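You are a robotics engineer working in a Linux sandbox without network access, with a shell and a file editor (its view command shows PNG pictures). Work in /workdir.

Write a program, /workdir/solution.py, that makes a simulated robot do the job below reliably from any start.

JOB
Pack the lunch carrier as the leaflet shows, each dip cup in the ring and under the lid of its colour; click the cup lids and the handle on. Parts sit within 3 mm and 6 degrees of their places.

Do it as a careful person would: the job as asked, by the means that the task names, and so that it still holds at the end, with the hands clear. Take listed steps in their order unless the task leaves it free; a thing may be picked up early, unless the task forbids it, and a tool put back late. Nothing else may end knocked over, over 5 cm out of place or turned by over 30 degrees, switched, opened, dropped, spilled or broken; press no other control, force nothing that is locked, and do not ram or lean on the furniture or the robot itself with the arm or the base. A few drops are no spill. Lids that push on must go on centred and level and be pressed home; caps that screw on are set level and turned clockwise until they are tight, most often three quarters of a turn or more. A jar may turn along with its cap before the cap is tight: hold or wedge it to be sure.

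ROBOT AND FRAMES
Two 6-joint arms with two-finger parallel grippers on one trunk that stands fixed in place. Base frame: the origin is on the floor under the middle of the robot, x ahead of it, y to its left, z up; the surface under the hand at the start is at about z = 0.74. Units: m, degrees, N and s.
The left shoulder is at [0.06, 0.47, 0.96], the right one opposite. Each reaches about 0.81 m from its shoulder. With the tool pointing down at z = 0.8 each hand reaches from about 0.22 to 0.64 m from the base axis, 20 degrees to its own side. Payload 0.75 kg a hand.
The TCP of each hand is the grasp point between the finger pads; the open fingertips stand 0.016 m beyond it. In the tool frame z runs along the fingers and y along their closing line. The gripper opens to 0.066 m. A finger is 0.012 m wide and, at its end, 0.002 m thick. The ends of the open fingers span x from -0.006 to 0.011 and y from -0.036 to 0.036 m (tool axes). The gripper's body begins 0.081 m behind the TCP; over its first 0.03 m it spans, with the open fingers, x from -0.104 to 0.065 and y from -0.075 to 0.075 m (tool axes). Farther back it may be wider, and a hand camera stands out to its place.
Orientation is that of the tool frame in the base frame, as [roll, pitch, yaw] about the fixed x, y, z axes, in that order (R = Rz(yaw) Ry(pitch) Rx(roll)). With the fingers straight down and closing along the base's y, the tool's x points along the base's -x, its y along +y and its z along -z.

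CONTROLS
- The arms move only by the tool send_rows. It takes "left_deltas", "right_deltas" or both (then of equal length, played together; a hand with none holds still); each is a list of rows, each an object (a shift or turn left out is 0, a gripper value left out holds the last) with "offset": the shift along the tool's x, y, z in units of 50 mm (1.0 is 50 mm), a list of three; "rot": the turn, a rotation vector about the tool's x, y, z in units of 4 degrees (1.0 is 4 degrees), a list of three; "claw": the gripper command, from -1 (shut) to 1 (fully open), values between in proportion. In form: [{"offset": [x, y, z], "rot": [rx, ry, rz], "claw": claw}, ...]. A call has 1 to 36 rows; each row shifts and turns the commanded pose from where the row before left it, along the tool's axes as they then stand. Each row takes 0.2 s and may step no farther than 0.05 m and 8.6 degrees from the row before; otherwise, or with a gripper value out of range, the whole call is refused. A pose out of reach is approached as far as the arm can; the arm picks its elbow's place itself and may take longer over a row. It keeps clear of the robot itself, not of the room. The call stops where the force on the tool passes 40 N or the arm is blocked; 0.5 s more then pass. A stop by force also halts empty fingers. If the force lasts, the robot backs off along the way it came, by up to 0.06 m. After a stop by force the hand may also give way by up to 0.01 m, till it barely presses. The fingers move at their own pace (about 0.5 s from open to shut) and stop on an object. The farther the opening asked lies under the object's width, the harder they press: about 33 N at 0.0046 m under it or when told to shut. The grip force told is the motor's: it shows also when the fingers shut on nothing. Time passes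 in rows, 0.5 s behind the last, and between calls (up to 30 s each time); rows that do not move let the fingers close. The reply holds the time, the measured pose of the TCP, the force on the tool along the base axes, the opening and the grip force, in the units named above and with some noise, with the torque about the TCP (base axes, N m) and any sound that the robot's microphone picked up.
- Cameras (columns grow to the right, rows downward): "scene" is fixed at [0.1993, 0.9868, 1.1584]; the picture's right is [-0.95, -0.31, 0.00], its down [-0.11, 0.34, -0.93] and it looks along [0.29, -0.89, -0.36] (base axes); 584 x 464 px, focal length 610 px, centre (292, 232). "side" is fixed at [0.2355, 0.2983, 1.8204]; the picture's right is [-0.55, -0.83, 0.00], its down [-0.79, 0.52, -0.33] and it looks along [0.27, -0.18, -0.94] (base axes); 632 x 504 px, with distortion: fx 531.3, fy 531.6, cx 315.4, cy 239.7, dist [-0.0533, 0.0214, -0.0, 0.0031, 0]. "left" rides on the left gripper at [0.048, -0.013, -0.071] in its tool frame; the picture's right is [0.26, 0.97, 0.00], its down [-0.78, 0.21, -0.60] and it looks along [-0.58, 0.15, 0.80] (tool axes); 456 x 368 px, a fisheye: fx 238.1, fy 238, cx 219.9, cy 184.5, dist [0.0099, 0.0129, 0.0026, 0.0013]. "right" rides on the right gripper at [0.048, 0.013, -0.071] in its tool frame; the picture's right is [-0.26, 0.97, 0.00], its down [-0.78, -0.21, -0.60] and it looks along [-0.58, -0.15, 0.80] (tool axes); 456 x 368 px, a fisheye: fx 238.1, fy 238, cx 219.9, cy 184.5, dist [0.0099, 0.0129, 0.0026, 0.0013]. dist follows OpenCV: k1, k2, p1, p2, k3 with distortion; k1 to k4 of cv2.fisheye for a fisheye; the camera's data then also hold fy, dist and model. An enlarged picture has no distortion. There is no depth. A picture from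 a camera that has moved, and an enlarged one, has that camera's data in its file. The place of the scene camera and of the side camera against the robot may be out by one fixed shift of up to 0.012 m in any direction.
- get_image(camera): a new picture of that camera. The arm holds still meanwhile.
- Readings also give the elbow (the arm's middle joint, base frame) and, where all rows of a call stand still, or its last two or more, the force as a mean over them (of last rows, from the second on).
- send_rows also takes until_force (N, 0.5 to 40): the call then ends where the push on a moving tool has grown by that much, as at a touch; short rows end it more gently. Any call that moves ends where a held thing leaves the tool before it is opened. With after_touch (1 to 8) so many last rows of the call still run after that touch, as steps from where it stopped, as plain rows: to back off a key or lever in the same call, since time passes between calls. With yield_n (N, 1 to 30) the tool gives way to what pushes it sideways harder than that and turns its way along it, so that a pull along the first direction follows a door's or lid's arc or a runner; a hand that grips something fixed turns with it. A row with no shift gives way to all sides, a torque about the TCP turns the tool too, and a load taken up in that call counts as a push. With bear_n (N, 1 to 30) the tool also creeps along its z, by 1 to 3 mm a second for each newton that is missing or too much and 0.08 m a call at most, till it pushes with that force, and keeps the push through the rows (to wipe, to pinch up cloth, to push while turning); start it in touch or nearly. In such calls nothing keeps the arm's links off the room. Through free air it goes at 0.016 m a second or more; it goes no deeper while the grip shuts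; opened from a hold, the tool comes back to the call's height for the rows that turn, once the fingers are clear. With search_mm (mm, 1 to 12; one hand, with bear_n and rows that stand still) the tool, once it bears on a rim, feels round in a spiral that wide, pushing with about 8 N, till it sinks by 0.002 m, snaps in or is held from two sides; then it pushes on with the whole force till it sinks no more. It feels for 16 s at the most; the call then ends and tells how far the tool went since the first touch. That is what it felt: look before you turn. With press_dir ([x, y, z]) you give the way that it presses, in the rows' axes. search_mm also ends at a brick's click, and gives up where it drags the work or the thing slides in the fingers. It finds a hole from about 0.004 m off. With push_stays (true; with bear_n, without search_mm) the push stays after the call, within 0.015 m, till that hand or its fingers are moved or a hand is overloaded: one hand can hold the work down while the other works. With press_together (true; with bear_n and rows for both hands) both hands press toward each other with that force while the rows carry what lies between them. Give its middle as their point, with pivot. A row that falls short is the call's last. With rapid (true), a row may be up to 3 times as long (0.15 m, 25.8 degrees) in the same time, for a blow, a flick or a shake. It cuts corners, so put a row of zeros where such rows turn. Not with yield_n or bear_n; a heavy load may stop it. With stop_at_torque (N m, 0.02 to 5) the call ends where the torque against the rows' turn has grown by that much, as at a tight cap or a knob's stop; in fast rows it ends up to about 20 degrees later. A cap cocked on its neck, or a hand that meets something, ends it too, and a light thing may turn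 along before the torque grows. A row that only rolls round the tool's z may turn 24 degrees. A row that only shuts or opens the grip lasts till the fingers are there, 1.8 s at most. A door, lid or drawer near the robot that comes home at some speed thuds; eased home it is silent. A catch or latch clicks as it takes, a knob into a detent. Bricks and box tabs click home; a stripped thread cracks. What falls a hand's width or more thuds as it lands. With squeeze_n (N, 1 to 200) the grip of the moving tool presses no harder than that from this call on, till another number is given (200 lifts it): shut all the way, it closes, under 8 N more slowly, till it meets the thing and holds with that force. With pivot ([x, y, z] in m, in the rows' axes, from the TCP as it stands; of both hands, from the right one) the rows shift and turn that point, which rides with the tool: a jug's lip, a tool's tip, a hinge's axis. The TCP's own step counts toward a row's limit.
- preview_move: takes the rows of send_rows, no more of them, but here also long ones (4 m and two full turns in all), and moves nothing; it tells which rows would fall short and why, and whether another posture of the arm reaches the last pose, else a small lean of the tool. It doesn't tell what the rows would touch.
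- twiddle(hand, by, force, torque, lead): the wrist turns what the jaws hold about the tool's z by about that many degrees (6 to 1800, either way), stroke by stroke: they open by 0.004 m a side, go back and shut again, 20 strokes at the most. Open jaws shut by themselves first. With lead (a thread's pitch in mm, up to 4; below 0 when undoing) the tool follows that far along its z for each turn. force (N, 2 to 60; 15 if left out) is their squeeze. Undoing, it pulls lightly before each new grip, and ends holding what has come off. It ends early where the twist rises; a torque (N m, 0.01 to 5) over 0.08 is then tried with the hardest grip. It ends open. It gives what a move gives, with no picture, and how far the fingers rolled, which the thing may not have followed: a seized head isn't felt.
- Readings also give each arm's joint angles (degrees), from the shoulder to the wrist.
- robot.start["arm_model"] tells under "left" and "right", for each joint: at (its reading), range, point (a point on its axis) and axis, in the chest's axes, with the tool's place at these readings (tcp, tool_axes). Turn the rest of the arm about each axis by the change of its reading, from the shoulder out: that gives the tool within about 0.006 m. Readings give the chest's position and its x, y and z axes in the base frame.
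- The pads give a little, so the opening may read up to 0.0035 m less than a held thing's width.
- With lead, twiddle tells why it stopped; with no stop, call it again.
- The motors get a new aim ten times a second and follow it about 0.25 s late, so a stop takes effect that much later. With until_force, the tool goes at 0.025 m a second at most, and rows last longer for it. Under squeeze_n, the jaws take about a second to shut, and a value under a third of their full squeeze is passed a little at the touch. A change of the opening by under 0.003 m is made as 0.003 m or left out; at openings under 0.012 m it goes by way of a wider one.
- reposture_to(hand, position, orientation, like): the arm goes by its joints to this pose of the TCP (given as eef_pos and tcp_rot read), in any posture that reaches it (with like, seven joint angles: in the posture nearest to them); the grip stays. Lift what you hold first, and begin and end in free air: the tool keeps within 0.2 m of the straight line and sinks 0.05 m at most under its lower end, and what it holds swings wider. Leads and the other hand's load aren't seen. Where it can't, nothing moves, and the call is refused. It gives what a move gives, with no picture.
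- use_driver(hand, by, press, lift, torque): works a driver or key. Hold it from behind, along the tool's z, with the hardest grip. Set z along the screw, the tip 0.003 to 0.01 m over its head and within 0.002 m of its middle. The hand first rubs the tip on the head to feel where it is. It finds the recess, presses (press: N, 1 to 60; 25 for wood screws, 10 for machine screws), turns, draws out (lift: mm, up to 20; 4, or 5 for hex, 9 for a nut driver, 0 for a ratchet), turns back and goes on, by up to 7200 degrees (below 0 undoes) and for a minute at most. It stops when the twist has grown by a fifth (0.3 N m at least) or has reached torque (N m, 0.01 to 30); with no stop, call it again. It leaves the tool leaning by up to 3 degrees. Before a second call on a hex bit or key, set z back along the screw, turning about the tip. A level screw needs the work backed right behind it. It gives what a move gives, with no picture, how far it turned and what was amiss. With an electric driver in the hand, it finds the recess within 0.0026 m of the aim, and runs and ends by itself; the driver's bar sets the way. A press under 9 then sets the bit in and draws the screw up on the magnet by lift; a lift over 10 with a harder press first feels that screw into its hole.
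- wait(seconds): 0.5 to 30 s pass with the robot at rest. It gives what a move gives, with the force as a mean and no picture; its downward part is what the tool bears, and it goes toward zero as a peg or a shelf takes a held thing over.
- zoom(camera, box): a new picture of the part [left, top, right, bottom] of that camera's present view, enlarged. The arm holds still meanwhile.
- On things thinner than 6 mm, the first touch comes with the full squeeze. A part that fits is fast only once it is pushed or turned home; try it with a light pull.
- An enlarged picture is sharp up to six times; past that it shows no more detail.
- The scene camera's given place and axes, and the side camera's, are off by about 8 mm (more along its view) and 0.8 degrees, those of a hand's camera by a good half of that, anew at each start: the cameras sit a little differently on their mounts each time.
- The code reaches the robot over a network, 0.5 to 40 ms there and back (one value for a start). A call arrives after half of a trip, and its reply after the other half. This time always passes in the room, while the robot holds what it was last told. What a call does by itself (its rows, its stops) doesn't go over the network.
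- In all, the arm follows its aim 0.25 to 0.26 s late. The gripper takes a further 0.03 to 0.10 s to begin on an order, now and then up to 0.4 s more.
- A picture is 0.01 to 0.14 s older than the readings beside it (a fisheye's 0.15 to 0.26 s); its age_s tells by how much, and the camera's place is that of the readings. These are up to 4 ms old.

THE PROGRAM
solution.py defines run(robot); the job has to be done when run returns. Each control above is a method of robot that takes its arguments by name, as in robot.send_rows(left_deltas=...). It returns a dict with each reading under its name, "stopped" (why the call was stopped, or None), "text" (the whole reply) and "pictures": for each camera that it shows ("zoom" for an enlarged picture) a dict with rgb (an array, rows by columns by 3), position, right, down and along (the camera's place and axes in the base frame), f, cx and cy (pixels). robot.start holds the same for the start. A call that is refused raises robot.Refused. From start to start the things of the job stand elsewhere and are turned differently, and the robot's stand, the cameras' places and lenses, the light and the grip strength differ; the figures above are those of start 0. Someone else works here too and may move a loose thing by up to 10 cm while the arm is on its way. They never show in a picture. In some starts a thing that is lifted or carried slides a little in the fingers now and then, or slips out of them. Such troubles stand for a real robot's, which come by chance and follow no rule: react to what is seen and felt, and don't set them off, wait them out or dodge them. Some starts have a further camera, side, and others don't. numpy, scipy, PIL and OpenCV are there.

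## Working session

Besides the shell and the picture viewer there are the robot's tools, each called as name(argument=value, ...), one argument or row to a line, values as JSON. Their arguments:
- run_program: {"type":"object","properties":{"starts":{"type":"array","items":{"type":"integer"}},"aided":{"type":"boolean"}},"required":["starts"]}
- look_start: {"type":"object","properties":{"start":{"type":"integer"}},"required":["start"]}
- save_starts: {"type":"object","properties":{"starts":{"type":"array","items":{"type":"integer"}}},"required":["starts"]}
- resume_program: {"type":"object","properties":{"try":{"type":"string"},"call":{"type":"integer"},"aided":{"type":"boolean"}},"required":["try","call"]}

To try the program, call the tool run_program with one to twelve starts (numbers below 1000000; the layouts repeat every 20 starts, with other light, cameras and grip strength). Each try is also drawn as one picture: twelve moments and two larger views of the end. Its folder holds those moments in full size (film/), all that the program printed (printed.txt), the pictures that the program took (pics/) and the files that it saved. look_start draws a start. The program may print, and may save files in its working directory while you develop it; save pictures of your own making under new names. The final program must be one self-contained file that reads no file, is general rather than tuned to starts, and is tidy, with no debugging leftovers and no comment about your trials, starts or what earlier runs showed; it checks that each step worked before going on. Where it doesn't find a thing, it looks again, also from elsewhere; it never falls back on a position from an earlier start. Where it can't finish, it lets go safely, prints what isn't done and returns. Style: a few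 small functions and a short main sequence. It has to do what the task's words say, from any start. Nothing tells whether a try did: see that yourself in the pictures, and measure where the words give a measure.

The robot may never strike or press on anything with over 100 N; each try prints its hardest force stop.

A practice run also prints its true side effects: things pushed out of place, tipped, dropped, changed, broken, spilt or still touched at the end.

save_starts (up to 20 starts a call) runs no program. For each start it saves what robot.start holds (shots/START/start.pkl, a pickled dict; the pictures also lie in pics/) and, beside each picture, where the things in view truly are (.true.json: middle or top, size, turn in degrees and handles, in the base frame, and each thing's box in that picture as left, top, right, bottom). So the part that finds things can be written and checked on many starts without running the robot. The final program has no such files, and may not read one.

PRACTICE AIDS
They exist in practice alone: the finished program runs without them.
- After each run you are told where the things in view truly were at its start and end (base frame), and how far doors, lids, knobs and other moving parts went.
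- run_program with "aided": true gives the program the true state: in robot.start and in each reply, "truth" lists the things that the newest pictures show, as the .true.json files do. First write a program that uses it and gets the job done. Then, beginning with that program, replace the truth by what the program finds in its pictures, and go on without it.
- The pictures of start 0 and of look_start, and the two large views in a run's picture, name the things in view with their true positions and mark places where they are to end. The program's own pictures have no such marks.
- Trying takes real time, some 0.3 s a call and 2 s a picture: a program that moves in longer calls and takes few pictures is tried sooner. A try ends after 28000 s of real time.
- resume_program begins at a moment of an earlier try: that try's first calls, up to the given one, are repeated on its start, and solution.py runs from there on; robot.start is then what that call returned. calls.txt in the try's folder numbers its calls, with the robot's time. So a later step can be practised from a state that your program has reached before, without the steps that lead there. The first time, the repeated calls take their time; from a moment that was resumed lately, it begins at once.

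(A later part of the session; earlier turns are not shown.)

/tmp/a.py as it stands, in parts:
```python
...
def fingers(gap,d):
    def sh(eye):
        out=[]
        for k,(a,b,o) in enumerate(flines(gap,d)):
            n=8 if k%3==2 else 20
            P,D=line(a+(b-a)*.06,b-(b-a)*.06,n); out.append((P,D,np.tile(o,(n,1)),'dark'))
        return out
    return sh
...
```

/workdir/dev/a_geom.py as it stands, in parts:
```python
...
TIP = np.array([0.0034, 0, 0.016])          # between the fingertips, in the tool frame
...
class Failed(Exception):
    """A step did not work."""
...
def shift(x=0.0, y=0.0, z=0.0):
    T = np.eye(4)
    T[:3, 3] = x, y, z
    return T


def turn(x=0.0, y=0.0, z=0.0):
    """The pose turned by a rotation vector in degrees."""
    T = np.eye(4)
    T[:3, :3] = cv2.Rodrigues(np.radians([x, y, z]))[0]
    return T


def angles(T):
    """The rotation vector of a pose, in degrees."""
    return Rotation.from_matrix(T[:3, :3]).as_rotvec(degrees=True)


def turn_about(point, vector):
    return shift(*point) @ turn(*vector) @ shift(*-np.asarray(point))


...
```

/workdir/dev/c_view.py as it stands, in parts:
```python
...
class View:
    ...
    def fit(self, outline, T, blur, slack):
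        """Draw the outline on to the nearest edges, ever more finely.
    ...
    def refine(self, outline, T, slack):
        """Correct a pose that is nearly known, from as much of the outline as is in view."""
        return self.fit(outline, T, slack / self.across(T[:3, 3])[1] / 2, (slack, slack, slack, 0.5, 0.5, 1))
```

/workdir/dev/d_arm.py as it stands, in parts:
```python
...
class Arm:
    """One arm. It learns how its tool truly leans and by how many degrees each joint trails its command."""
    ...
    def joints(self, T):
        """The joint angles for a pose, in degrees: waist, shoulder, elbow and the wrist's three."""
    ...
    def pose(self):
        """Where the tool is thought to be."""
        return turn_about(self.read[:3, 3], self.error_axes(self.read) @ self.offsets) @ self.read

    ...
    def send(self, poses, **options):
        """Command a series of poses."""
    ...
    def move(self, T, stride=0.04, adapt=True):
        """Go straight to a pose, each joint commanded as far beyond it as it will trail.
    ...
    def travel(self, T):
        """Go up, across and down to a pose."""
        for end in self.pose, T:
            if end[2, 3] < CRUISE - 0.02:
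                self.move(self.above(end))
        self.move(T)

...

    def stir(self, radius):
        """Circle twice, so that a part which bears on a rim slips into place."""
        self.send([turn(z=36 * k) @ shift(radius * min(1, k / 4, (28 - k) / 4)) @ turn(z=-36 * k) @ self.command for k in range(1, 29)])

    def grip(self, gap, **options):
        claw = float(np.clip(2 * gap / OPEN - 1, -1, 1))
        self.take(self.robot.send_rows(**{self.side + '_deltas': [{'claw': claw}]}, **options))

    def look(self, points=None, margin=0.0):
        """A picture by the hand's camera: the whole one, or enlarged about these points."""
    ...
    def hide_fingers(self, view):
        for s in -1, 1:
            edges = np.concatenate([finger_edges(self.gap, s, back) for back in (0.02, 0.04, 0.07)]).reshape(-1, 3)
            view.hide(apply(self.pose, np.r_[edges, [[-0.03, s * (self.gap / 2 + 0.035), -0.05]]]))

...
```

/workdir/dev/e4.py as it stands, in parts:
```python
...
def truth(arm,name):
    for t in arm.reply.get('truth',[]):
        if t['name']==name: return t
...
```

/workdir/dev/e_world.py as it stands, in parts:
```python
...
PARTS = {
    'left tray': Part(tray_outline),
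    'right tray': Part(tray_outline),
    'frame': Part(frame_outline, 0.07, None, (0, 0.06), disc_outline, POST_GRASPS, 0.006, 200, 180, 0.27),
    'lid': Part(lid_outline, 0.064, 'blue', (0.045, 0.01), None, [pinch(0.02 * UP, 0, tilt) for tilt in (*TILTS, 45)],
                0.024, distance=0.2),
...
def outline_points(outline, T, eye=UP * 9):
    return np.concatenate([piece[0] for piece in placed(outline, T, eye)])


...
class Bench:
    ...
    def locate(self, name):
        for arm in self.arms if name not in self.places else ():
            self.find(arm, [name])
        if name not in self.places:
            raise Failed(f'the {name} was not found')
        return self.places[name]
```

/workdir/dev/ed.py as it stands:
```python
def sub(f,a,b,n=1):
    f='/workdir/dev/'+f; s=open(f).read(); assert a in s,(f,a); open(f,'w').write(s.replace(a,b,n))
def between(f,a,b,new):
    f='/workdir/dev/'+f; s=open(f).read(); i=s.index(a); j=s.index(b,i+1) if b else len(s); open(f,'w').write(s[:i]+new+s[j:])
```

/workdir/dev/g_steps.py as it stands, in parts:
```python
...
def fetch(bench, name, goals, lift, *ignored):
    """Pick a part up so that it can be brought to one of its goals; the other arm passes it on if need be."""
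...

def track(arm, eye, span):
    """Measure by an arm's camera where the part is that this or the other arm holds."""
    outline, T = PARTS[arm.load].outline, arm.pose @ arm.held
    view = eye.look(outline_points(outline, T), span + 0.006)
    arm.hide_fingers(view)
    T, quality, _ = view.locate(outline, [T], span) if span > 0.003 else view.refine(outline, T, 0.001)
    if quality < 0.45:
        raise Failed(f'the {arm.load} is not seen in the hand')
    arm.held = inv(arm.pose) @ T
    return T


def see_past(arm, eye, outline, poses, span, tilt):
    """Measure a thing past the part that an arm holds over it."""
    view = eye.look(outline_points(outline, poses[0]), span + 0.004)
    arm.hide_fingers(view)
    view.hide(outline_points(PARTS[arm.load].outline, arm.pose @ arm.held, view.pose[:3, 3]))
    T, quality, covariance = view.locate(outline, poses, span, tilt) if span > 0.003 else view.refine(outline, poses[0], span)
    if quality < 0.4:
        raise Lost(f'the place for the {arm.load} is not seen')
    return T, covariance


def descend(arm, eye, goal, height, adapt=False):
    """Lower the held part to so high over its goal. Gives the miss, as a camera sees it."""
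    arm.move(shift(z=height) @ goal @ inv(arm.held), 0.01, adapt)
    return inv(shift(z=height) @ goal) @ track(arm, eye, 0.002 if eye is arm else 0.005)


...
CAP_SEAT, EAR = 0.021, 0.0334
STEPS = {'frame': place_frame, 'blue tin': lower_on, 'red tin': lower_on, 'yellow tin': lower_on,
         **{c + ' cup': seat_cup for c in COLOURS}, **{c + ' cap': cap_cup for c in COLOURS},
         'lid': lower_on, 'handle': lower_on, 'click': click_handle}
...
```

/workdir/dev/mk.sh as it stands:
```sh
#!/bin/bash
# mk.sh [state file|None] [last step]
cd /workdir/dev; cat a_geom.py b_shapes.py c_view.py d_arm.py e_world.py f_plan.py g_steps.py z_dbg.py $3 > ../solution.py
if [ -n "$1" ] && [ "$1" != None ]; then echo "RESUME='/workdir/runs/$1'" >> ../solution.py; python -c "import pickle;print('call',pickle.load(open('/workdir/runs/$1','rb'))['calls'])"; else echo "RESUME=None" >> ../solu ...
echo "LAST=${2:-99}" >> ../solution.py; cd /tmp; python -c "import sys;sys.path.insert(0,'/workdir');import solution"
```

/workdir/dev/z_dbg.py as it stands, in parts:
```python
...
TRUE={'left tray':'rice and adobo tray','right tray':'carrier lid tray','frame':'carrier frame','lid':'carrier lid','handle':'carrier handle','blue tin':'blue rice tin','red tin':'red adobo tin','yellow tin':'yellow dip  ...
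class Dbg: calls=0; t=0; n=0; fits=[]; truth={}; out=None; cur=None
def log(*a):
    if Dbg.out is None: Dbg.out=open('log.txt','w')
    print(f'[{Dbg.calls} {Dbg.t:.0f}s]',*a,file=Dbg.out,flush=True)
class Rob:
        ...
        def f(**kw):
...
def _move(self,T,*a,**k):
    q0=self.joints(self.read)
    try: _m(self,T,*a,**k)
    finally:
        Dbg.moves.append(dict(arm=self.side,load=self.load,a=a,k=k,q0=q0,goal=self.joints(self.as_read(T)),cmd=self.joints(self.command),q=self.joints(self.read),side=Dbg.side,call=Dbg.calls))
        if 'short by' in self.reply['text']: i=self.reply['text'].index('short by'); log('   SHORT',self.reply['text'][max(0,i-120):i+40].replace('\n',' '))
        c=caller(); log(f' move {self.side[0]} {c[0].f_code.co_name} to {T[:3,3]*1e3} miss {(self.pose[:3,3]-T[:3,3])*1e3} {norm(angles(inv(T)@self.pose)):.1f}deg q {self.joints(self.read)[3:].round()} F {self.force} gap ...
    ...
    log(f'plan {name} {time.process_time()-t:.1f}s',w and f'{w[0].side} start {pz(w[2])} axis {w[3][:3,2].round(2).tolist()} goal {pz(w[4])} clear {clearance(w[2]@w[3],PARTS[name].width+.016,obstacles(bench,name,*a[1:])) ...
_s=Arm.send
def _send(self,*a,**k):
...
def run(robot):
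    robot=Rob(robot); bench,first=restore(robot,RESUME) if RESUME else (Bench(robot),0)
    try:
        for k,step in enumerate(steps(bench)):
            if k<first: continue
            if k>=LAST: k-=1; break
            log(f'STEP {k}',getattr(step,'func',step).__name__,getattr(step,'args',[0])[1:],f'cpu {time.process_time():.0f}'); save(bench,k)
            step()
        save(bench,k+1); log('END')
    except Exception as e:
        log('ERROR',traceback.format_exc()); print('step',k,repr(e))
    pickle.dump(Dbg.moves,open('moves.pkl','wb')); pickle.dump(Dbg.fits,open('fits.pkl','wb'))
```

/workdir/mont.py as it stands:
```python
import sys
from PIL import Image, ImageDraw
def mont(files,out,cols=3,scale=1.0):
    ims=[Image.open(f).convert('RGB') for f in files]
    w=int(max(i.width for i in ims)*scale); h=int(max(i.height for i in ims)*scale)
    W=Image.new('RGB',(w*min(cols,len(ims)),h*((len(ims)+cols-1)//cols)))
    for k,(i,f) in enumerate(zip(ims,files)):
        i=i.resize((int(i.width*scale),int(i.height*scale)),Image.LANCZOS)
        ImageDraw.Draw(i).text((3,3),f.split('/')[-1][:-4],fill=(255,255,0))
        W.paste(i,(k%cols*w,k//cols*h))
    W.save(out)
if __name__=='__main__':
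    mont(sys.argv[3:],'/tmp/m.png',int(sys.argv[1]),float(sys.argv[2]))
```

View /workdir/start0/pics/000_side.png

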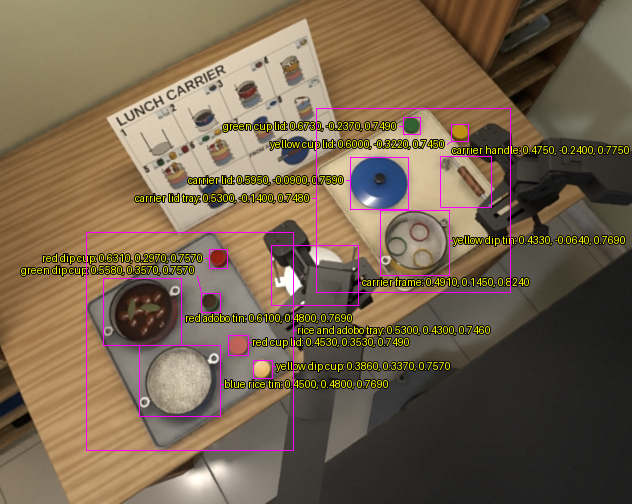

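```bash
cd /workdir; ls runs | tail -20; ls runs/024_start1 | grep -v '^f0' ; cat dev/lg.sh dev/ed.py; dev/lg.sh 024_start1 | tail -120 | cut -c1-230
```

```text
011_start0
012_start0
012_start1
013_start0
013_start2
014_start0
015_start0
016_start0
017_start0
018_start0
019_start0
020_start0
020_start1
021_start0
022_start1
023_start1
024_start0
024_start1
024_start2
024_start3
calls.txt
film
film.png
fits.pkl
log.txt
moves.pkl
pics
printed.txt
solution.py
state0.pkl
state1.pkl
state10.pkl
state2.pkl
state3.pkl
state4.pkl
state5.pkl
state6.pkl
state7.pkl
state8.pkl
state9.pkl
#!/bin/bash
# lg.sh RUN [grep pattern] : compact log
grep -E "${2:-.}" /workdir/runs/$1/log.txt | sed -E 's/ sd \[[^]]*\]//; s/ +/ /g; s/\[ /[/g; s/ \]/]/g' | cut -c1-${W:-200}
def sub(f,a,b,n=1):
    f='/workdir/dev/'+f; s=open(f).read(); assert a in s,(f,a); open(f,'w').write(s.replace(a,b,n))
def between(f,a,b,new):
    f='/workdir/dev/'+f; s=open(f).read(); i=s.index(a); j=s.index(b,i+1) if b else len(s); open(f,'w').write(s[:i]+new+s[j:])
[355 530s] grip l (0,) gap 38.9 force 19.4
[356 532s] move l pick_up to [398.7 284.6 800.7] miss [-0.6 -0.5 0.1] 0.4deg q [-0. 29. 2.] F [-0.6 1.2 -7.4] gap 38.9
[357 534s] move l centre_on to [398.1 284.1 1020.] miss [-1.7 2.5 -1.1] 0.6deg q [1. 69. 0.] F [0. -0.7 -7.8] gap 38.9
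[358 539s] move l centre_on to [253.6 25.4 1020.] miss [2. 0.7 -2.4] 1.4deg q [-11. 90. 81.] F [-8.4 15.8 -6.1] gap 38.9
[359 541s] move l centre_on to [253.6 25.4 953.] miss [2.7 -1.6 -1.4] 0.7deg q [-12. 79. 84.] F [2. -3.8 5.4] gap 38.9
[360 541s] fit#107 track<centre_on red cap q 0.64 [258.4 25.1 932.7] yaw -143.6 lean [-0.1 -0.1] moved [0.2 0.3 0.4] | true [257. 21. 941.] yaw 157.0 tilt 1 foot [0.935, 0.947]
[361 541s] fit#108 see_past<centre_on red cup q 0.75 [255.7 26.4 862.1] yaw -143.5 lean [-0.8 0.2] moved [0.3 -0.4 -1.2] | true [254. 21. 858.] yaw -1.0 tilt 0 foot [0.845, 0.872]
[362 543s] move l descend to [254.8 26. 910.9] miss [0.6 -0.2 -1.] 0.4deg q [-12. 72. 85.] F [1.8 -0.9 4.5] gap 38.9
[363 543s] fit#109 track<descend red cap q 0.64 [257.7 26.7 890.8] yaw -143.3 lean [-0.2 0.1] moved [1.3 0.4 -0.3] | true [256. 23. 899.] yaw 157.0 tilt 1 foot [0.893, 0.905]
[363 543s] MISS red cap h 30 [-1.7 0.9 -1.3] [-0.1 0.2 0.2]
[364 543s] fit#110 see_past<centre_on red cup q 0.78 [255.1 25.1 863.5] yaw -143.5 lean [0. 0.1] moved [-0.6 -1.3 1.4] | true [254. 21. 858.] yaw -1.0 tilt 0 foot [0.845, 0.872]
[365 544s] move l descend to [254.1 24.7 892.3] miss [0.1 1.1 0.4] 0.2deg q [-12. 69. 86.] F [2. -3. 3.7] gap 38.9
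[366 544s] fit#111 track<descend red cap q 0.65 [256.6 26.6 873.9] yaw -143.3 lean [-0.1 0.1] moved [1.5 0.4 0.] | true [255. 22. 882.] yaw 157.0 tilt 1 foot [0.876, 0.888]
[366 544s] MISS red cap h 10 [-2.1 -0.3 0.4] [-0.1 0.1 0.1]
[367 546s] move l steer to [255.5 26.1 906.7] miss [2.2 1.9 -3.6] 0.9deg q [-11. 71. 86.] F [-1. 1.8 -6.7] gap 38.9
[368 547s] move l descend to [254. 24.7 892.3] miss [-0.1 2.4 -0.2] 0.2deg q [-13. 69. 87.] F [1.5 -2. 4.] gap 38.9
[369 547s] fit#112 track<descend red cap q 0.64 [256.2 27.8 873.3] yaw -143.6 lean [0. 0.2] moved [1.2 0.3 -0.] | true [255. 23. 881.] yaw 157.0 tilt 1 foot [0.876, 0.887]
[369 547s] MISS red cap h 10 [-2.5 -1.5 -0.2] [0.1 0.1 -0.1]
[370 548s] move l steer to [255. 27.3 906.] miss [1.7 0.8 -3.9] 1.1deg q [-12. 71. 86.] F [-0.9 1.4 -6.7] gap 38.9
[371 549s] move l descend to [254. 24.6 892.2] miss [0.2 -0.9 1.] 0.2deg q [-13. 69. 86.] F [1.4 -2.3 4.4] gap 38.9
[372 549s] fit#113 track<descend red cap q 0.62 [256.4 24.6 874.5] yaw -143.3 lean [0.1 0.2] moved [1. 0.4 0.1] | true [255. 20. 882.] yaw 157.0 tilt 1 foot [0.877, 0.888]
[372 549s] MISS red cap h 10 [-0.8 1.2 1.1] [0.2 0.1 0.2]
[373 550s] move l centre_on to [254. 24.6 881.2] miss [-1.2 -1.6 3.6] 0.5deg q [-13. 67. 87.] F [2. -3.7 9.2] gap 38.9
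[375 559s] grip l (0.0477,) gap 47.8 force 0.1
[376 560s] move l let_go to [262. 31.5 930.] miss [1.1 0.5 -3.1] 0.9deg q [-12. 75. 87.] F [-0.9 1. -7.1] gap 47.8
[377 560s] fit#114 confirm<cap_cup red cap q 0.63 [255.8 25.6 864.3] yaw -143.5 lean [-0.8 0.1] moved [0.4 0.4 1.] | true [254. 21. 872.] yaw 156.0 tilt 0 foot [0.866, 0.877]
[378 562s] grip l (0,) gap 0.0 force 26.2
[379 562s] move l press to [255.3 24.9 912.1] miss [2.2 0.4 0.7] 0.6deg q [-9. 73. 84.] F [-6.6 13.7 -1.1] gap 0.0
[380 564s] move l press to [255.3 24.9 900.1] miss [-2. -0.2 -0.7] 0.5deg q [-9. 72. 84.] F [2.1 -2.2 4.7] gap 0.0
[381 564s] move l press to [255.3 24.9 892.1] miss [0. 0. 0.1] 0.3deg q [-9. 71. 84.] F [4.4 -8.5 13.3] gap 0.0
[382 565s] PRESS [0.6 -0.8 -0.5] [-0.4 -0.3 -0.2] F [3.3 -5.8 16.3] | true [255. 20. 871.] yaw 156.0 tilt 3 foot [0.864, 0.878]
[383 566s] SOUND heard 'snap'
[383 566s] HEARD heard: snap
[383 566s] PRESS [0.6 -1. -1.] [-0.7 -0.4 -0.2] F [1.2 -3.5 21.] | true [256. 19. 870.] yaw 156.0 tilt 1 foot [0.864, 0.876]
[384 567s] move l press to [255.3 24.9 912.1] miss [1.8 -1.1 -1.7] 0.5deg q [-9. 74. 83.] F [-1.2 1.6 -6.4] gap 0.0
[384 567s] STEP 9 cap_cup ('yellow cap',) cpu 64
[384 567s] plan yellow cap 0.2s left start [430. 346.6 744.] yaw -15.0 lean [0. 0.] axis [0.21, 0.0, -0.98] goal [278.9 79.4 863.1] yaw 98.5 lean [0. 0.] clear 65 7
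[385 569s] grip l (0.066,) gap 65.9 force 0.1
[386 571s] move l hover_over to [257.2 23.7 1020.] miss [-0.7 1.2 -1.] 0.2deg q [-8. 93. 80.] F [-8.6 15. -6.4] gap 65.9
[387 576s] move l hover_over to [416.9 350.1 1020.] miss [0.7 -0.4 0.2] 1.1deg q [1. 70. -4.] F [-9.1 3.1 -3.7] gap 65.9
[388 578s] move l hover_over to [416.9 350.1 824.6] miss [-2. -2.2 -1.3] 0.9deg q [2. 33. -5.] F [3. -0.3 5.7] gap 65.9
[389 578s] fit#115 examine<pick_up yellow cap q 0.69 [429.9 345. 739.3] yaw -15.0 lean [0. 0.8] moved [1.6 0.2 -3.9] | true [430. 344. 749.] yaw -100.0 tilt 0 foot [0.744, 0.755]
[390 580s] move l pick_up to [419.5 347.7 806.6] miss [-0.3 -1.6 0.7] 0.4deg q [3. 30. -6.] F [-4.9 2.7 4.3] gap 65.9
[391 580s] grip l (0.055,) gap 55.0 force 0.2
[392 580s] fit#116 pick_up<fetch yellow cap q 0.73 [429.3 345. 740.6] yaw -15.0 lean [-0. 0.1] moved [-0.2 -0.1 1.4] | true [430. 344. 749.] yaw -100.0 tilt 0 foot [0.744, 0.755]
[393 582s] move l pick_up to [424.2 346.3 783.4] miss [3.4 -4.8 3.1] 0.8deg q [3. 26. -7.] F [-4.1 2. 4.6] gap 55.0
[394 584s] move l pick_up to [429.3 345. 759.] miss [-1. -3.6 0.5] 0.4deg q [3. 23. -7.] F [-8.7 2.5 5.8] gap 55.0
[395 585s] grip l (0,) gap 38.7 force 18.6
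[396 587s] move l pick_up to [429.9 341.4 800.] miss [-0.8 -2.9 2.8] 0.8deg q [2. 30. -6.] F [-1.9 -0.3 -8.] gap 38.7
[397 589s] move l centre_on to [429.1 338.5 1020.] miss [-0.6 0.7 -0.4] 0.6deg q [1. 69. -4.] F [-0.6 -1.4 -7.7] gap 38.7
[398 594s] move l centre_on to [281.9 81.4 1020.] miss [3.2 0.8 -0.9] 1.5deg q [6. 106. -161.] F [-8.5 16.8 -5.7] gap 38.7
[399 595s] move l centre_on to [281.9 81.4 952.5] miss [1.9 0.7 -0.6] 0.8deg q [5. 94. -161.] F [1.3 -2.5 4.4] gap 38.7
[400 595s] fit#117 track<centre_on yellow cap q 0.67 [284.7 80.5 933.3] yaw 99.0 lean [-0.1 0.7] moved [0.7 -0.4 1.1] | true [283. 76. 940.] yaw 14.0 tilt 1 foot [0.934, 0.946]
[401 595s] fit#118 see_past<centre_on yellow cup q 0.78 [280.3 79.8 864.1] yaw 98.5 lean [1.5 -0.7] moved [0. -0.3 1.] | true [278. 76. 858.] yaw 21.0 tilt 0 foot [0.845, 0.872]
[402 598s] move l descend to [280.3 80.7 912.3] miss [0.4 1.3 0.3] 0.5deg q [5. 87. -162.] F [1.7 -2.9 4.5] gap 38.7
[403 598s] fit#119 track<descend yellow cap q 0.65 [281.6 80.4 894.] yaw 98.8 lean [-0. 0.5] moved [0.8 -0.7 -0.3] | true [279. 76. 900.] yaw 14.0 tilt 1 foot [0.895, 0.906]
[403 598s] MISS yellow cap h 30 [0.4 -1.4 -0.] [-0.4 0.1 0.3]
[404 598s] fit#120 see_past<centre_on yellow cup q 0.78 [280.7 80.7 865.4] yaw 98.5 lean [0.1 -0.2] moved [0.4 0.8 1.4] | true [278. 76. 858.] yaw 21.0 tilt 0 foot [0.845, 0.872]
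[405 599s] move l descend to [280.7 81.5 893.7] miss [-1. -0.2 0.1] 0.2deg q [5. 84. -161.] F [2.1 -3.2 4.2] gap 38.7
[406 599s] fit#121 track<descend yellow cap q 0.64 [280.7 79.3 876.2] yaw 98.4 lean [-0.3 0.1] moved [1. -1.2 0.6] | true [278. 75. 882.] yaw 13.0 tilt 0 foot [0.876, 0.887]
[406 599s] MISS yellow cap h 10 [-1.4 0.2 0.7] [-0.1 -0.3 -0.1]
[407 601s] move l centre_on to [280.5 81.9 881.9] miss [-0.1 -0.7 1.8] 0.2deg q [4. 82. -161.] F [0.3 -2.4 7.4] gap 38.7
[409 608s] grip l (0.0476,) gap 47.7 force 0.1
[410 610s] move l let_go to [282.3 71.9 930.6] miss [3.5 0. -2.1] 0.7deg q [5. 91. -161.] F [0.3 0.8 -5.9] gap 47.7
[411 610s] fit#122 confirm<cap_cup yellow cap q 0.64 [281.1 79.4 866.3] yaw 98.5 lean [0.2 0.1] moved [0. -0.8 1.3] | true [279. 76. 872.] yaw 16.0 tilt 0 foot [0.866, 0.877]
[412 611s] grip l (0,) gap 0.0 force 25.9
[413 612s] move l press to [281. 80. 914.2] miss [-2.4 -0.5 1.2] 0.4deg q [3. 84. -161.] F [7.8 -15.3 -0.6] gap 0.0
[414 613s] move l press to [281. 80. 902.2] miss [4.3 2.9 0.9] 1.2deg q [5. 82. -161.] F [0.8 -3.8 4.4] gap 0.0
[415 614s] move l press to [281. 80. 894.2] miss [0.2 0.1 0.] 0.0deg q [4. 81. -161.] F [0.9 -0.5 5.6] gap 0.0
[416 615s] PRESS [0.9 -1.4 -1.3] [-0.5 -0.2 0.] F [3.7 -6.6 16.6] | true [279. 75. 871.] yaw 16.0 tilt 5 foot [0.864, 0.878]
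[417 616s] PRESS [1.9 -3.1 -1.] [-1.1 -0.6 -0.] F [3.8 -7.2 21.7] | true [280. 73. 872.] yaw 16.0 tilt 8 foot [0.864, 0.88]
[418 616s] PRESS [2.1 -3.7 -1.] [-1.4 -0.7 0.1] F [3.8 -6.2 28.] | true [280. 72. 872.] yaw 16.0 tilt 8 foot [0.864, 0.88]
[419 617s] SOUND heard 'snap'
[419 617s] HEARD heard: snap
[419 617s] PRESS [2.2 -3.8 -2.2] [-1.7 -1. 0.] F [1.3 -3.2 35.4] | true [280. 72. 871.] yaw 16.0 tilt 7 foot [0.863, 0.879]
[420 619s] move l press to [281. 80. 914.2] miss [-1.9 0.7 -2.3] 0.6deg q [3. 84. -161.] F [-0.5 1.1 -6.2] gap 0.0
[420 619s] STEP 10 cap_cup ('green cap',) cpu 66
[420 619s] plan green cap 0.2s left start [430. 496.6 744.] yaw 45.0 lean [0. 0.] axis [0.21, 0.0, -0.98] goal [314.3 31.5 863.1] yaw -25.5 lean [0. 0.] clear 14 8
[421 620s] grip l (0.066,) gap 65.8 force 0.1
[422 622s] move l hover_over to [279.4 80. 1020.] miss [2.4 0. 0.1] 0.7deg q [4. 103. -160.] F [-1.6 1.7 -7.3] gap 65.8
[423 626s] move l hover_over to [420.4 487.1 1020.] miss [-0.5 -3.6 -7.3] 1.3deg q [9. 73. -49.] F [-10.8 -0.6 -4.6] gap 65.8
[424 628s] move l hover_over to [420.4 487.1 824.6] miss [-0.1 -3.1 0.1] 0.8deg q [15. 38. -58.] F [2.6 -0.1 4.7] gap 65.8
[425 628s] fit#123 examine<pick_up green cap q 0.74 [434.9 497.9 739.6] yaw 45.0 lean [-0.9 0.4] moved [1. 1.9 -5.2] | true [436. 496. 749.] yaw -153.0 tilt 0 foot [0.744, 0.755]
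[426 629s] move l pick_up to [427.4 490.1 806.9] miss [-0.1 -4.4 -0.2] 0.7deg q [16. 35. -59.] F [-9.2 -0.3 3.6] gap 65.8
[427 630s] grip l (0.055,) gap 54.7 force 0.1
[428 630s] fit#124 pick_up<fetch green cap q 0.76 [435.4 497.4 741.6] yaw 45.0 lean [-0.2 0.1] moved [0.6 -0. 2.] | true [436. 496. 749.] yaw -153.0 tilt 0 foot [0.744, 0.755]
[429 631s] move l pick_up to [431.7 493.6 784.4] miss [-0.4 -2.2 0.5] 0.5deg q [18. 31. -60.] F [0.3 -0.1 4.] gap 54.7
[430 633s] move l pick_up to [435.4 497.3 760.] miss [-0.8 -1.4 0.5] 0.3deg q [20. 28. -62.] F [-10.9 -0.6 7.5] gap 54.7
[431 634s] grip l (0,) gap 38.1 force 18.5
[432 636s] move l pick_up to [435.9 496.7 800.4] miss [0.3 -2.7 1.5] 1.0deg q [15. 34. -57.] F [-1.8 -0.6 -7.9] gap 38.1
[433 638s] move l centre_on to [436.2 494. 1020.] miss [-1.6 2.5 -0.7] 0.8deg q [9. 73. -48.] F [0.6 -0.1 -6.7] gap 38.1
[434 642s] move l centre_on to [313.9 30.9 1020.] miss [2.4 3.4 0.4] 1.2deg q [9. 83. -38.] F [-6.9 15.4 -6.] gap 38.1
[435 643s] move l centre_on to [313.9 30.9 951.9] miss [2.6 1.1 -0.6] 1.6deg q [9. 71. -41.] F [0.9 -3.1 5.] gap 38.1
[436 643s] fit#125 track<centre_on green cap q 0.74 [317.8 32.2 932.1] yaw -24.1 lean [-0.7 1.] moved [0.1 -0.5 -0.8] | true [315. 28. 941.] yaw 138.0 tilt 1 foot [0.935, 0.946]
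[437 643s] fit#126 see_past<centre_on green cup q 0.72 [315.8 31.6 860.9] yaw -25.5 lean [-0.2 -0.4] moved [0.5 0.1 -2.6] | true [313. 27. 858.] yaw -84.0 tilt 0 foot [0.845, 0.872]
[438 646s] move l descend to [314.8 32. 909.8] miss [2.7 0.3 0.1] 0.6deg q [9. 64. -40.] F [1.6 -2.8 5.] gap 38.1
[439 646s] fit#127 track<descend green cap q 0.73 [318.2 32.4 891.2] yaw -25.2 lean [-0.5 0.] moved [-0.4 0.3 0.2] | true [316. 28. 900.] yaw 137.0 tilt 0 foot [0.894, 0.905]
[439 646s] MISS green cap h 30 [1.8 1.7 0.4] [0.5 0.2 0.3]
[440 646s] fit#128 see_past<centre_on green cup q 0.80 [315.3 32.2 861.7] yaw -25.5 lean [-0.1 -0.] moved [-0.5 0.6 0.8] | true [313. 27. 858.] yaw -84.0 tilt 0 foot [0.845, 0.872]
[441 647s] move l descend to [314.5 32.6 890.3] miss [3.5 -0. 1.9] 0.8deg q [9. 60. -41.] F [1.7 -2.5 4.9] gap 38.1
[442 647s] fit#129 track<descend green cap q 0.71 [318.6 32.5 873.9] yaw -25.1 lean [-0.1 0.5] moved [-0.4 0.2 0.3] | true [317. 28. 882.] yaw 137.0 tilt 1 foot [0.876, 0.887]
[442 647s] MISS green cap h 10 [2.9 1.6 2.2] [0.3 -0.4 0.4]
[443 648s] move l steer to [318. 32.7 905.8] miss [0.7 -1.7 -0.1] 0.2deg q [9. 63. -41.] F [-1.6 1.1 -7.3] gap 38.1
[444 650s] move l descend to [314.9 32.5 889.7] miss [-1.4 -0.4 0.2] 0.5deg q [8. 60. -40.] F [1. -3.5 4.5] gap 38.1
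[445 650s] fit#130 track<descend green cap q 0.65 [313.7 31.8 871.7] yaw -25.5 lean [0.3 -0.6] moved [-0.1 0.1 -0.2] | true [312. 27. 879.] yaw 136.0 tilt 1 foot [0.874, 0.885]
[445 650s] MISS green cap h 10 [-1.2 -1.1 0.] [-0.5 0.4 0.]
[446 651s] move l centre_on to [314.8 32.5 878.7] miss [4.4 -0.7 8.2] 1.5deg q [10. 58. -41.] F [2.4 -7.2 14.6] gap 38.1
[448 659s] grip l (0.0471,) gap 47.0 force 0.1
[449 661s] move l let_go to [308.2 37.7 935.3] miss [0.4 -1.5 0.6] 0.2deg q [10. 64. -41.] F [0.9 1.1 -6.9] gap 47.0
[450 661s] fit#131 confirm<cap_cup green cap q 0.52 [318.7 31.2 865.1] yaw -25.5 lean [-0.1 -2.2] moved [0. 0.4 1.5] | true [318. 27. 874.] yaw 137.0 tilt 14 foot [0.862, 0.886]
[450 661s] ERROR Traceback (most recent call last):
 File "solution.py", line 1202, in run
 step()
 ~~~~^^
 File "solution.py", line 1085, in cap_cup
 confirm(bench, arm, name, goal, PARTS[name].outline)
 ~~~~~~~^^^^^^^^^^^^^^^^^^^^^^^^^^^^^^^^^^^^^^^^^^^^^
 File "solution.py", line 965, in confirm
 raise Failed(f'the {name} does not sit well')
<run_path>.Failed: the green cap does not sit well
```

```bash
cd /workdir/dev; cat x_cap.py; grep -n "frame" /workdir/runs/024_start1/log.txt | head -30 | cut -c1-220; ./lg.sh 024_start1 | sed -n '/STEP 1 /,/STEP 2 /p' | tail -22
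```

```text
def tt(n):
    t=Dbg.truth[TRUE[n]]; return f"{np.array(t['centre'])*1e3} tilt {t['tilt']}"
def cap_cup(bench, name):
    colour = PARTS[name].colour; seat=CAP_SEAT; below=partial(cup_top_outline, colour)
    goals = [bench.places[colour + ' ring'] @ shift(z=seat) @ turn(z=a) for a in (0, -12, 12, -24, 24)]
    arm, goal = fetch(bench, name, goals, 0.07, colour + ' ring', colour + ' cup')
    arm.travel(shift(z=0.07) @ goal @ inv(arm.held))
    track(arm, arm, 0.008)
    outline = partial(placed, below, shift(z=-seat))
    for k in range(16):
        goal = see_past(arm, arm, outline, [goal], 0.012, 1)[0]
        descend(arm, arm, goal, 0.03, adapt=True)
        goal = see_past(arm, arm, outline, [goal], 0.002, 0.5)[0]
        g=goal@turn(z=135*k)@shift(0.002)@turn(z=-135*k)
        m0=descend(arm, arm, g, 0.01, adapt=True); m0=inv(goal)@arm.pose@arm.held
        descend(arm, arm, g, -0.001); m1=inv(goal)@arm.pose@arm.held; a=tt(name); f1=arm.force[2]
        c=arm.command
        arm.send([shift(*0.0035*min(1,j/4,(28-j)/4)*np.array([np.cos(j*np.pi/5),np.sin(j*np.pi/5),0]))@c for j in range(1,29)])
        f2=arm.force[2]
        m2=inv(goal)@track(arm,arm,0.002)
        log('RES',k,'at10',m0[:3,3]*1e3,'land',m1[:3,3]*1e3,a,f1,'| after',m2[:3,3]*1e3,tt(name),f2,'cup',tt(colour+' cup'),'clicks',arm.clicks)
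        if arm.clicks: raise Failed('snapped')
        arm.move(shift(z=0.07)@goal@inv(arm.held),0.012); track(arm,arm,0.008)
STEPS['red cap']=cap_cup
7:[7 5s]   fit#3 examine<scan frame q 0.38 [ 513.2 -131.8  732. ] yaw 167.1 lean [ 1.4 -0.4] moved [ 4.  -8.8 -9. ] sd [2.3 5.9 5.7] | true [486. 112. 824.] yaw -5.0 tilt 0 foot [0.74, 0.908]
16:[17 13s]   fit#11 examine<scan frame q 0.74 [485.  115.5 741.1] yaw 173.9 lean [ 0.  -0.1] moved [-0.1  0.3  1.1] sd [0.1 0.3 0.5] | true [486. 112. 824.] yaw -5.0 tilt 0 foot [0.74, 0.908]
32:[36 33s] STEP 1 place_frame ('frame',) cpu 17
121:[118 197s] plan frame 0.1s left start [485.3 115.7 741.1] yaw 173.9 lean [ 0. -0.] axis [0.0, 0.0, -1.0] goal [300.   66.6 740. ] yaw 180.0 lean [0. 0.] clear 119 45
126:[123 205s]   fit#34 examine<pick_up frame q 0.70 [486.8 113.3 740.6] yaw 175.0 lean [0.4 0.1] moved [-1.1  0.7 -0.9] sd [0.2 0.2 0.4] | true [486. 112. 824.] yaw -5.0 tilt 0 foot [0.74, 0.908]
129:[126 209s]   fit#35 pick_up<fetch frame q 0.72 [486.7 116.  739.9] yaw 174.4 lean [ 0.  -0.4] moved [ 0.2  1.2 -0.5] sd [0.2 0.2 0.3] | true [486. 112. 824.] yaw -5.0 tilt 0 foot [0.74, 0.908]
137:[134 220s]   fit#36 track<set_down frame q 0.25 [291.9  67.  782.7] yaw 178.7 lean [ 3.6 -3.1] moved [-3.8 -3.4  8.2] sd [0.3 0.4 0.8] | true [289.  58. 851.] yaw 4.0 tilt 12 foot [0.747, 0.954]
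162:[158 260s]   fit#40 see_past<watch frame q 0.76 [276.2  41.2 741.7] yaw -173.3 lean [-0.2 -0.6] moved [ -5.3 -12.1  13. ] sd [0.1 0.2 0.4] | true [281.  42. 824.] yaw 6.0 tilt 0 foot [0.74, 0.908]
216:[201 314s]   fit#55 see_past<watch frame q 0.63 [278.3  41.4 740.2] yaw -173.5 lean [-0.  -0.2] moved [-0.1  1.1 -1.2] sd [0.1 0.3 0.3] | true [281.  42. 824.] yaw 6.0 tilt 0 foot [0.74, 0.908]
261:[238 364s]   fit#67 see_past<watch frame q 0.59 [283.6  47.5 738.6] yaw -173.4 lean [-0.3  0.1] moved [1.  1.  1.2] sd [0.3 0.5 0.3] | true [281.  42. 824.] yaw 6.0 tilt 0 foot [0.74, 0.908]
[118 197s] plan frame 0.1s left start [485.3 115.7 741.1] yaw 173.9 lean [0. -0.] axis [0.0, 0.0, -1.0] goal [300. 66.6 740.] yaw 180.0 lean [0. 0.] clear 119 45
[119 198s] grip l (0.066,) gap 65.8 force 0.0
[120 201s] move l hover_over to [431.9 512.4 1020.] miss [0.1 2.8 -3.] 0.7deg q [-23. 90. 111.] F [-1.2 -0.2 -6.9] gap 65.8
[121 204s] move l hover_over to [481.5 158.6 1020.] miss [4.4 2.6 5.5] 1.3deg q [1. 104. 89.] F [-19.4 14.3 -9.4] gap 65.8
[122 205s] move l hover_over to [497.8 146.6 987.6] miss [-0.3 -3. 4.7] 0.8deg q [1. 102. 89.] F [-18.5 14.5 -6.8] gap 65.8
[123 205s] fit#34 examine<pick_up frame q 0.70 [486.8 113.3 740.6] yaw 175.0 lean [0.4 0.1] moved [-1.1 0.7 -0.9] | true [486. 112. 824.] yaw -5.0 tilt 0 foot [0.74, 0.908]
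[124 206s] move l pick_up to [408.8 118.6 934.4] miss [3. 0.5 0.2] 0.5deg q [1. 80. 80.] F [14.4 -14.6 2.6] gap 65.8
[125 209s] grip l (0.022,) gap 23.8 force 0.1
[126 209s] fit#35 pick_up<fetch frame q 0.72 [486.7 116. 739.9] yaw 174.4 lean [0. -0.4] moved [0.2 1.2 -0.5] | true [486. 112. 824.] yaw -5.0 tilt 0 foot [0.74, 0.908]
[127 210s] move l pick_up to [410.3 120.9 924.4] miss [-1.2 -1.8 3.8] 0.6deg q [0. 79. 81.] F [2.9 -3.2 5.3] gap 23.8
[128 212s] move l pick_up to [410. 120.8 884.4] miss [-0.2 0. 2.5] 0.5deg q [0. 73. 81.] F [2.6 -1.9 4.1] gap 23.8
[129 213s] grip l (0,) gap 5.4 force 33.3
[130 214s] move l pick_up to [409.5 121.3 926.1] miss [-1.9 1.8 -10.7] 1.4deg q [0. 79. 81.] F [-0.8 0. -11.6] gap 5.6
[131 216s] move l set_down to [407.6 123.1 1020.] miss [0.1 0.3 -4.1] 0.5deg q [0. 98. 81.] F [-13.7 13.5 -11.7] gap 5.6
[132 218s] move l set_down to [221.7 64.1 1020.] miss [1.6 1.3 0.9] 0.9deg q [2. 89. 52.] F [7.6 -17.2 -0.5] gap 5.6
[133 220s] move l set_down to [221.7 64.1 920.7] miss [-1.4 -0.1 1.2] 0.3deg q [1. 71. 52.] F [-0.5 -3. 1.6] gap 5.6
[134 220s] fit#36 track<set_down frame q 0.25 [291.9 67. 782.7] yaw 178.7 lean [3.6 -3.1] moved [-3.8 -3.4 8.2] | true [289. 58. 851.] yaw 4.0 tilt 12 foot [0.747, 0.954]
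[135 221s] move l set_down to [221.7 64.1 903.7] miss [-0.7 0.2 0.9] 0.3deg q [1. 68. 52.] F [-1.8 2.7 0.8] gap 5.6
[136 222s] move l set_down to [221.7 64.1 881.7] miss [-8.5 -10.5 14.4] 2.4deg q [-0. 65. 52.] F [-5.9 -8.3 16.1] gap 5.6
[137 223s] grip l (0.014599999999999998,) gap 14.6 force 0.0
[138 225s] move l let_go to [223.7 61.7 934.7] miss [1.9 0.4 4.9] 0.5deg q [1. 73. 52.] F [-0.1 0.7 -6.8] gap 14.6
[138 225s] STEP 2 lower_on ('blue tin',) cpu 49
```

```bash
cd /workdir/runs; grep -H -A2 "track<set_down frame" */log.txt | sed -E 's/ sd \[[^]]*\]//; s/ +/ /g' | cut -c1-220; grep -H -m1 "see_past<watch frame" */log.txt | sed -E 's/ sd \[[^]]*\]//; s/ +/ /g' | cut -c1-220; grep -H "plan frame" */log.txt | sed -E 's/ +/ /g' | cut -c1-200
```

```text
017_start0/log.txt:[131 213s] fit#34 track<set_down frame q 0.56 [388.8 95.8 773.7] yaw 178.8 lean [ 2.9 -3.7] moved [-1.5 -0.2 2.8] | true [395. 99. 855.] yaw -1.0 tilt 7 foot [0.759, 0.95]
017_start0/log.txt-[132 215s] move l set_down to [326.3 118.8 903.9] miss [1.1 0.4 1. ] 0.1deg q [ 4. 69. -116.] F [ 3.2 -1.6 1.7] gap 5.6
017_start0/log.txt-[133 216s] move l set_down to [326.3 118.8 879.9] miss [-3.3 -7.4 9.5] 1.7deg q [ 4. 65. -116.] F [-1.7 -5.3 12.2] gap 5.6
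--
020_start0/log.txt:[127 224s] fit#34 track<set_down frame q 0.57 [386.8 96.7 773.5] yaw 179.9 lean [ 3.5 -4.4] moved [-0.9 0.5 1.5] | true [393. 101. 856.] yaw 0.0 tilt 8 foot [0.759, 0.953]
020_start0/log.txt-[128 225s] move l set_down to [325.6 116.8 903.9] miss [ 0.5 -0.7 -0. ] 0.4deg q [ 5. 69. -116.] F [ 1.9 -2.5 1.6] gap 5.6
020_start0/log.txt-[129 227s] move l set_down to [325.6 116.8 881.9] miss [-1.3 -6.4 9.9] 1.6deg q [ 5. 66. -116.] F [-2.1 -6.5 11. ] gap 5.6
--
024_start1/log.txt:[134 220s] fit#36 track<set_down frame q 0.25 [291.9 67. 782.7] yaw 178.7 lean [ 3.6 -3.1] moved [-3.8 -3.4 8.2] | true [289. 58. 851.] yaw 4.0 tilt 12 foot [0.747, 0.954]
024_start1/log.txt-[135 221s] move l set_down to [221.7 64.1 903.7] miss [-0.7 0.2 0.9] 0.3deg q [ 1. 68. 52.] F [-1.8 2.7 0.8] gap 5.6
024_start1/log.txt-[136 222s] move l set_down to [221.7 64.1 881.7] miss [ -8.5 -10.5 14.4] 2.4deg q [-0. 65. 52.] F [-5.9 -8.3 16.1] gap 5.6
017_start0/log.txt:[156 251s] fit#38 see_past<watch frame q 0.79 [390.3 101. 742. ] yaw -179.4 lean [-0.6 -0.2] moved [-0.4 -4.8 6.8] | true [395. 94. 824.] yaw 1.0 tilt 0 foot [0.74, 0.908]
020_start0/log.txt:[150 260s] fit#38 see_past<watch frame q 0.78 [392.7 99.5 742.6] yaw -179.5 lean [-0.7 -0.2] moved [-1.1 -5.1 7.3] | true [397. 93. 824.] yaw 1.0 tilt 0 foot [0.74, 0.908]
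024_start1/log.txt:[158 260s] fit#40 see_past<watch frame q 0.76 [276.2 41.2 741.7] yaw -173.3 lean [-0.2 -0.6] moved [ -5.3 -12.1 13. ] | true [281. 42. 824.] yaw 6.0 tilt 0 foot [0.74, 0.908]
010_start0/log.txt:[29 28s] plan frame 0.1s left start [490.4 149.8 739.2] yaw 66.4 lean [-0. -0.] grasp [ 74.3 -2.9 144. ] axis [0.0, 0.0, -1.0] goal [400. 110. 740.] yaw 180.0 lean [0. 0.] clear 112
017_start0/log.txt:[115 188s] plan frame 0.2s left start [490.3 150. 739.5] yaw 66.4 lean [-0. -0.] axis [0.0, 0.0, -1.0] goal [400. 110.1 740. ] yaw 180.0 lean [0. 0.] clear 107 120
020_start0/log.txt:[111 198s] plan frame 0.1s left start [490.6 149.2 738.8] yaw 66.5 lean [-0. -0.] axis [0.0, 0.0, -1.0] goal [400. 109.8 740. ] yaw 180.0 lean [0. 0.] clear 106 119
024_start0/log.txt:[111 187s] plan frame 0.1s left start [490.6 149.1 738.5] yaw 66.4 lean [-0. 0.] axis [0.0, 0.0, -1.0] goal [400. 109.8 740. ] yaw 180.0 lean [0. 0.] clear 106 81
024_start1/log.txt:[118 197s] plan frame 0.1s left start [485.3 115.7 741.1] yaw 173.9 lean [ 0. -0.] axis [0.0, 0.0, -1.0] goal [300. 66.6 740. ] yaw 180.0 lean [0. 0.] clear 119 45
```

```bash
cd /workdir/runs/024_start1; python /workdir/mont.py 3 1 f0034.jpg f0035.jpg f0036.jpg; ls film
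```

```text
00_0s.png
01_24s.png
02_67s.png
03_91s.png
04_130s.png
05_162s.png
06_214s.png
07_268s.png
08_334s.png
09_415s.png
10_543s.png
11_661s.png
```

View /tmp/m.png

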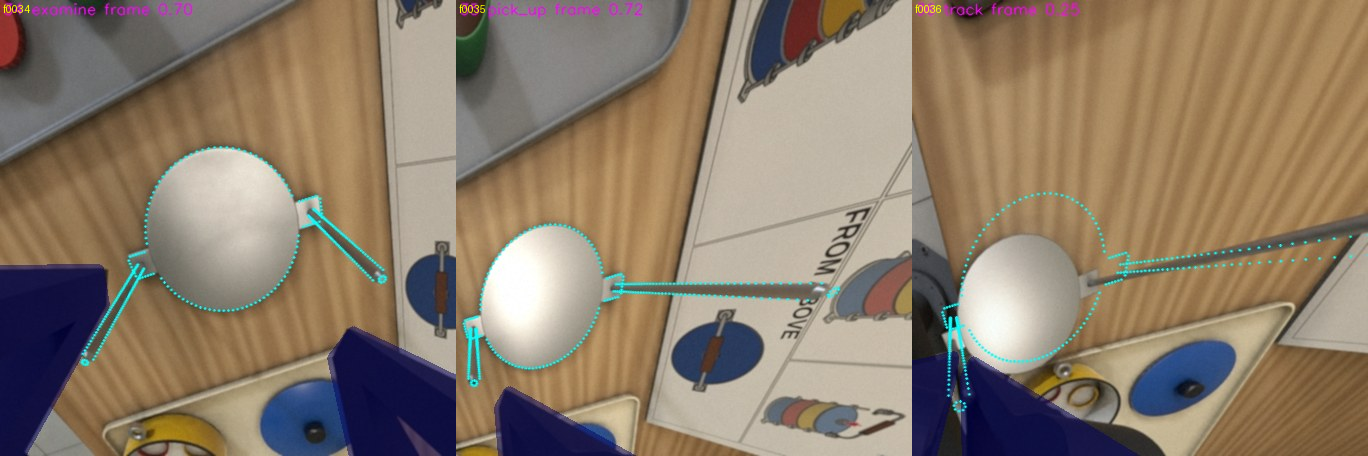

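```bash
cd /workdir/dev; ls /workdir/runs/020_start0/state* /workdir/runs/021_start0/state*; python - <<'E'
from ed import *
between('d_arm.py','    def stir(','    def grip(','''    def stir(self, angle):
        """Circle twice from the wrist, so that a part which bears on a rim slips into place."""
        wrist = self.wrist(self.command) + self.shoulder
        self.send([turn_about(wrist, turn(z=36 * k)[:3, 0] * angle * min(1, k / 4, (28 - k) / 4)) @ self.command
                   for k in range(1, 29)])

''')
between('g_steps.py','def track(','def see_past(','''def track(arm, eye, span):
    """Measure by an arm's camera where the part is that this or the other arm holds; it may have tipped in the fingers."""
    outline, T = PARTS[arm.load].outline, arm.pose @ arm.held
    view = eye.look(outline_points(outline, T), span + 0.006)
    arm.hide_fingers(view)
    T, quality, _ = view.locate(outline, [T], span) if span > 0.003 else view.refine(outline, T, 0.001)
    if quality < 0.55:
        tipped = [arm.pose @ turn_about(TIP, (a, b, 0)) @ arm.held for a, b in product((-10, -5, 0, 5, 10), repeat=2)]
        T, quality = max((T, quality), view.locate(outline, tipped, max(span, 0.004))[:2], key=lambda fit: fit[1])
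    if quality < 0.45:
        raise Failed(f'the {arm.load} is not seen in the hand')
    arm.held = inv(arm.pose) @ T
    return T


''')
sub('z_dbg.py',"""    finally:
        if f.f_code.co_name=='press'""","""    finally:
        Dbg.wr.append(dict(arm=self.side,load=self.load,cmd=self.joints(self.command),q=self.joints(self.read),F=self.force,M=np.array(self.reply[self.side+'_ft_torque']),who=f.f_code.co_name))
        if f.f_code.co_name=='press'""")
sub('z_dbg.py',"_s=Arm.send","_s=Arm.send; Dbg.wr=[]")
sub('z_dbg.py',"pickle.dump(Dbg.moves,","pickle.dump(Dbg.wr,open('wr.pkl','wb')); pickle.dump(Dbg.moves,")
E
cat > x_cap.py <<'E'
def tt(n):
    t=Dbg.truth[TRUE[n]]; return f"{np.array(t['centre'])*1e3} tilt {t['tilt']}"
def cap_cup(bench, name):
    colour = PARTS[name].colour; seat=CAP_SEAT; below=partial(cup_top_outline, colour)
    goals = [bench.places[colour + ' ring'] @ shift(z=seat) @ turn(z=a) for a in (0, -12, 12, -24, 24)]
    arm, goal = fetch(bench, name, goals, 0.07, colour + ' ring', colour + ' cup')
    arm.travel(shift(z=0.07) @ goal @ inv(arm.held))
    track(arm, arm, 0.008)
    outline = partial(placed, below, shift(z=-seat))
    for k in range(16):
        goal[:3,3] = see_past(arm, arm, partial(placed,partial(filled_ring_outline,colour),shift(z=-seat)), [goal], 0.012, .5)[0][:3,3]
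        descend(arm, arm, goal, 0.03, adapt=True)
        goal[:3,3] = see_past(arm, arm, outline, [goal], 0.002, 0.5)[0][:3,3]
        g=goal@turn(z=135*k)@shift(0.002)@turn(z=-135*k)
        m0=descend(arm, arm, g, 0.01, adapt=True); m0=inv(goal)@arm.pose@arm.held; s=''
        for h in .003,-.001:
            descend(arm, arm, g, h); m1=inv(goal)@arm.pose@arm.held; s+=f' | land {m1[:3,3]*1e3} {norm(angles(m1)):.0f} T {tt(name)} {arm.force[2]}'
            arm.stir(1.0)
            m2=inv(goal)@track(arm,arm,0.002); s+=f' > {m2[:3,3]*1e3} {norm(angles(m2)):.0f} T {tt(name)} {arm.force[2]}'
        log('RES',k,'at10',m0[:3,3]*1e3,s,'cup',tt(colour+' cup'),'clicks',arm.clicks)
        if arm.clicks: raise Failed('snapped')
        arm.move(shift(z=0.07)@goal@inv(arm.held),0.012); track(arm,arm,0.008)
    raise Failed('done')
STEPS['green cap']=cap_cup
E
./mk.sh 024_start1/state10.pkl 99 x_cap.py
```

```text
/workdir/runs/020_start0/state0.pkl
/workdir/runs/020_start0/state1.pkl
/workdir/runs/020_start0/state2.pkl
/workdir/runs/020_start0/state3.pkl
/workdir/runs/020_start0/state4.pkl
/workdir/runs/020_start0/state5.pkl
/workdir/runs/020_start0/state6.pkl
/workdir/runs/020_start0/state7.pkl
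/workdir/runs/020_start0/state8.pkl
/workdir/runs/021_start0/state8.pkl
call 420
```

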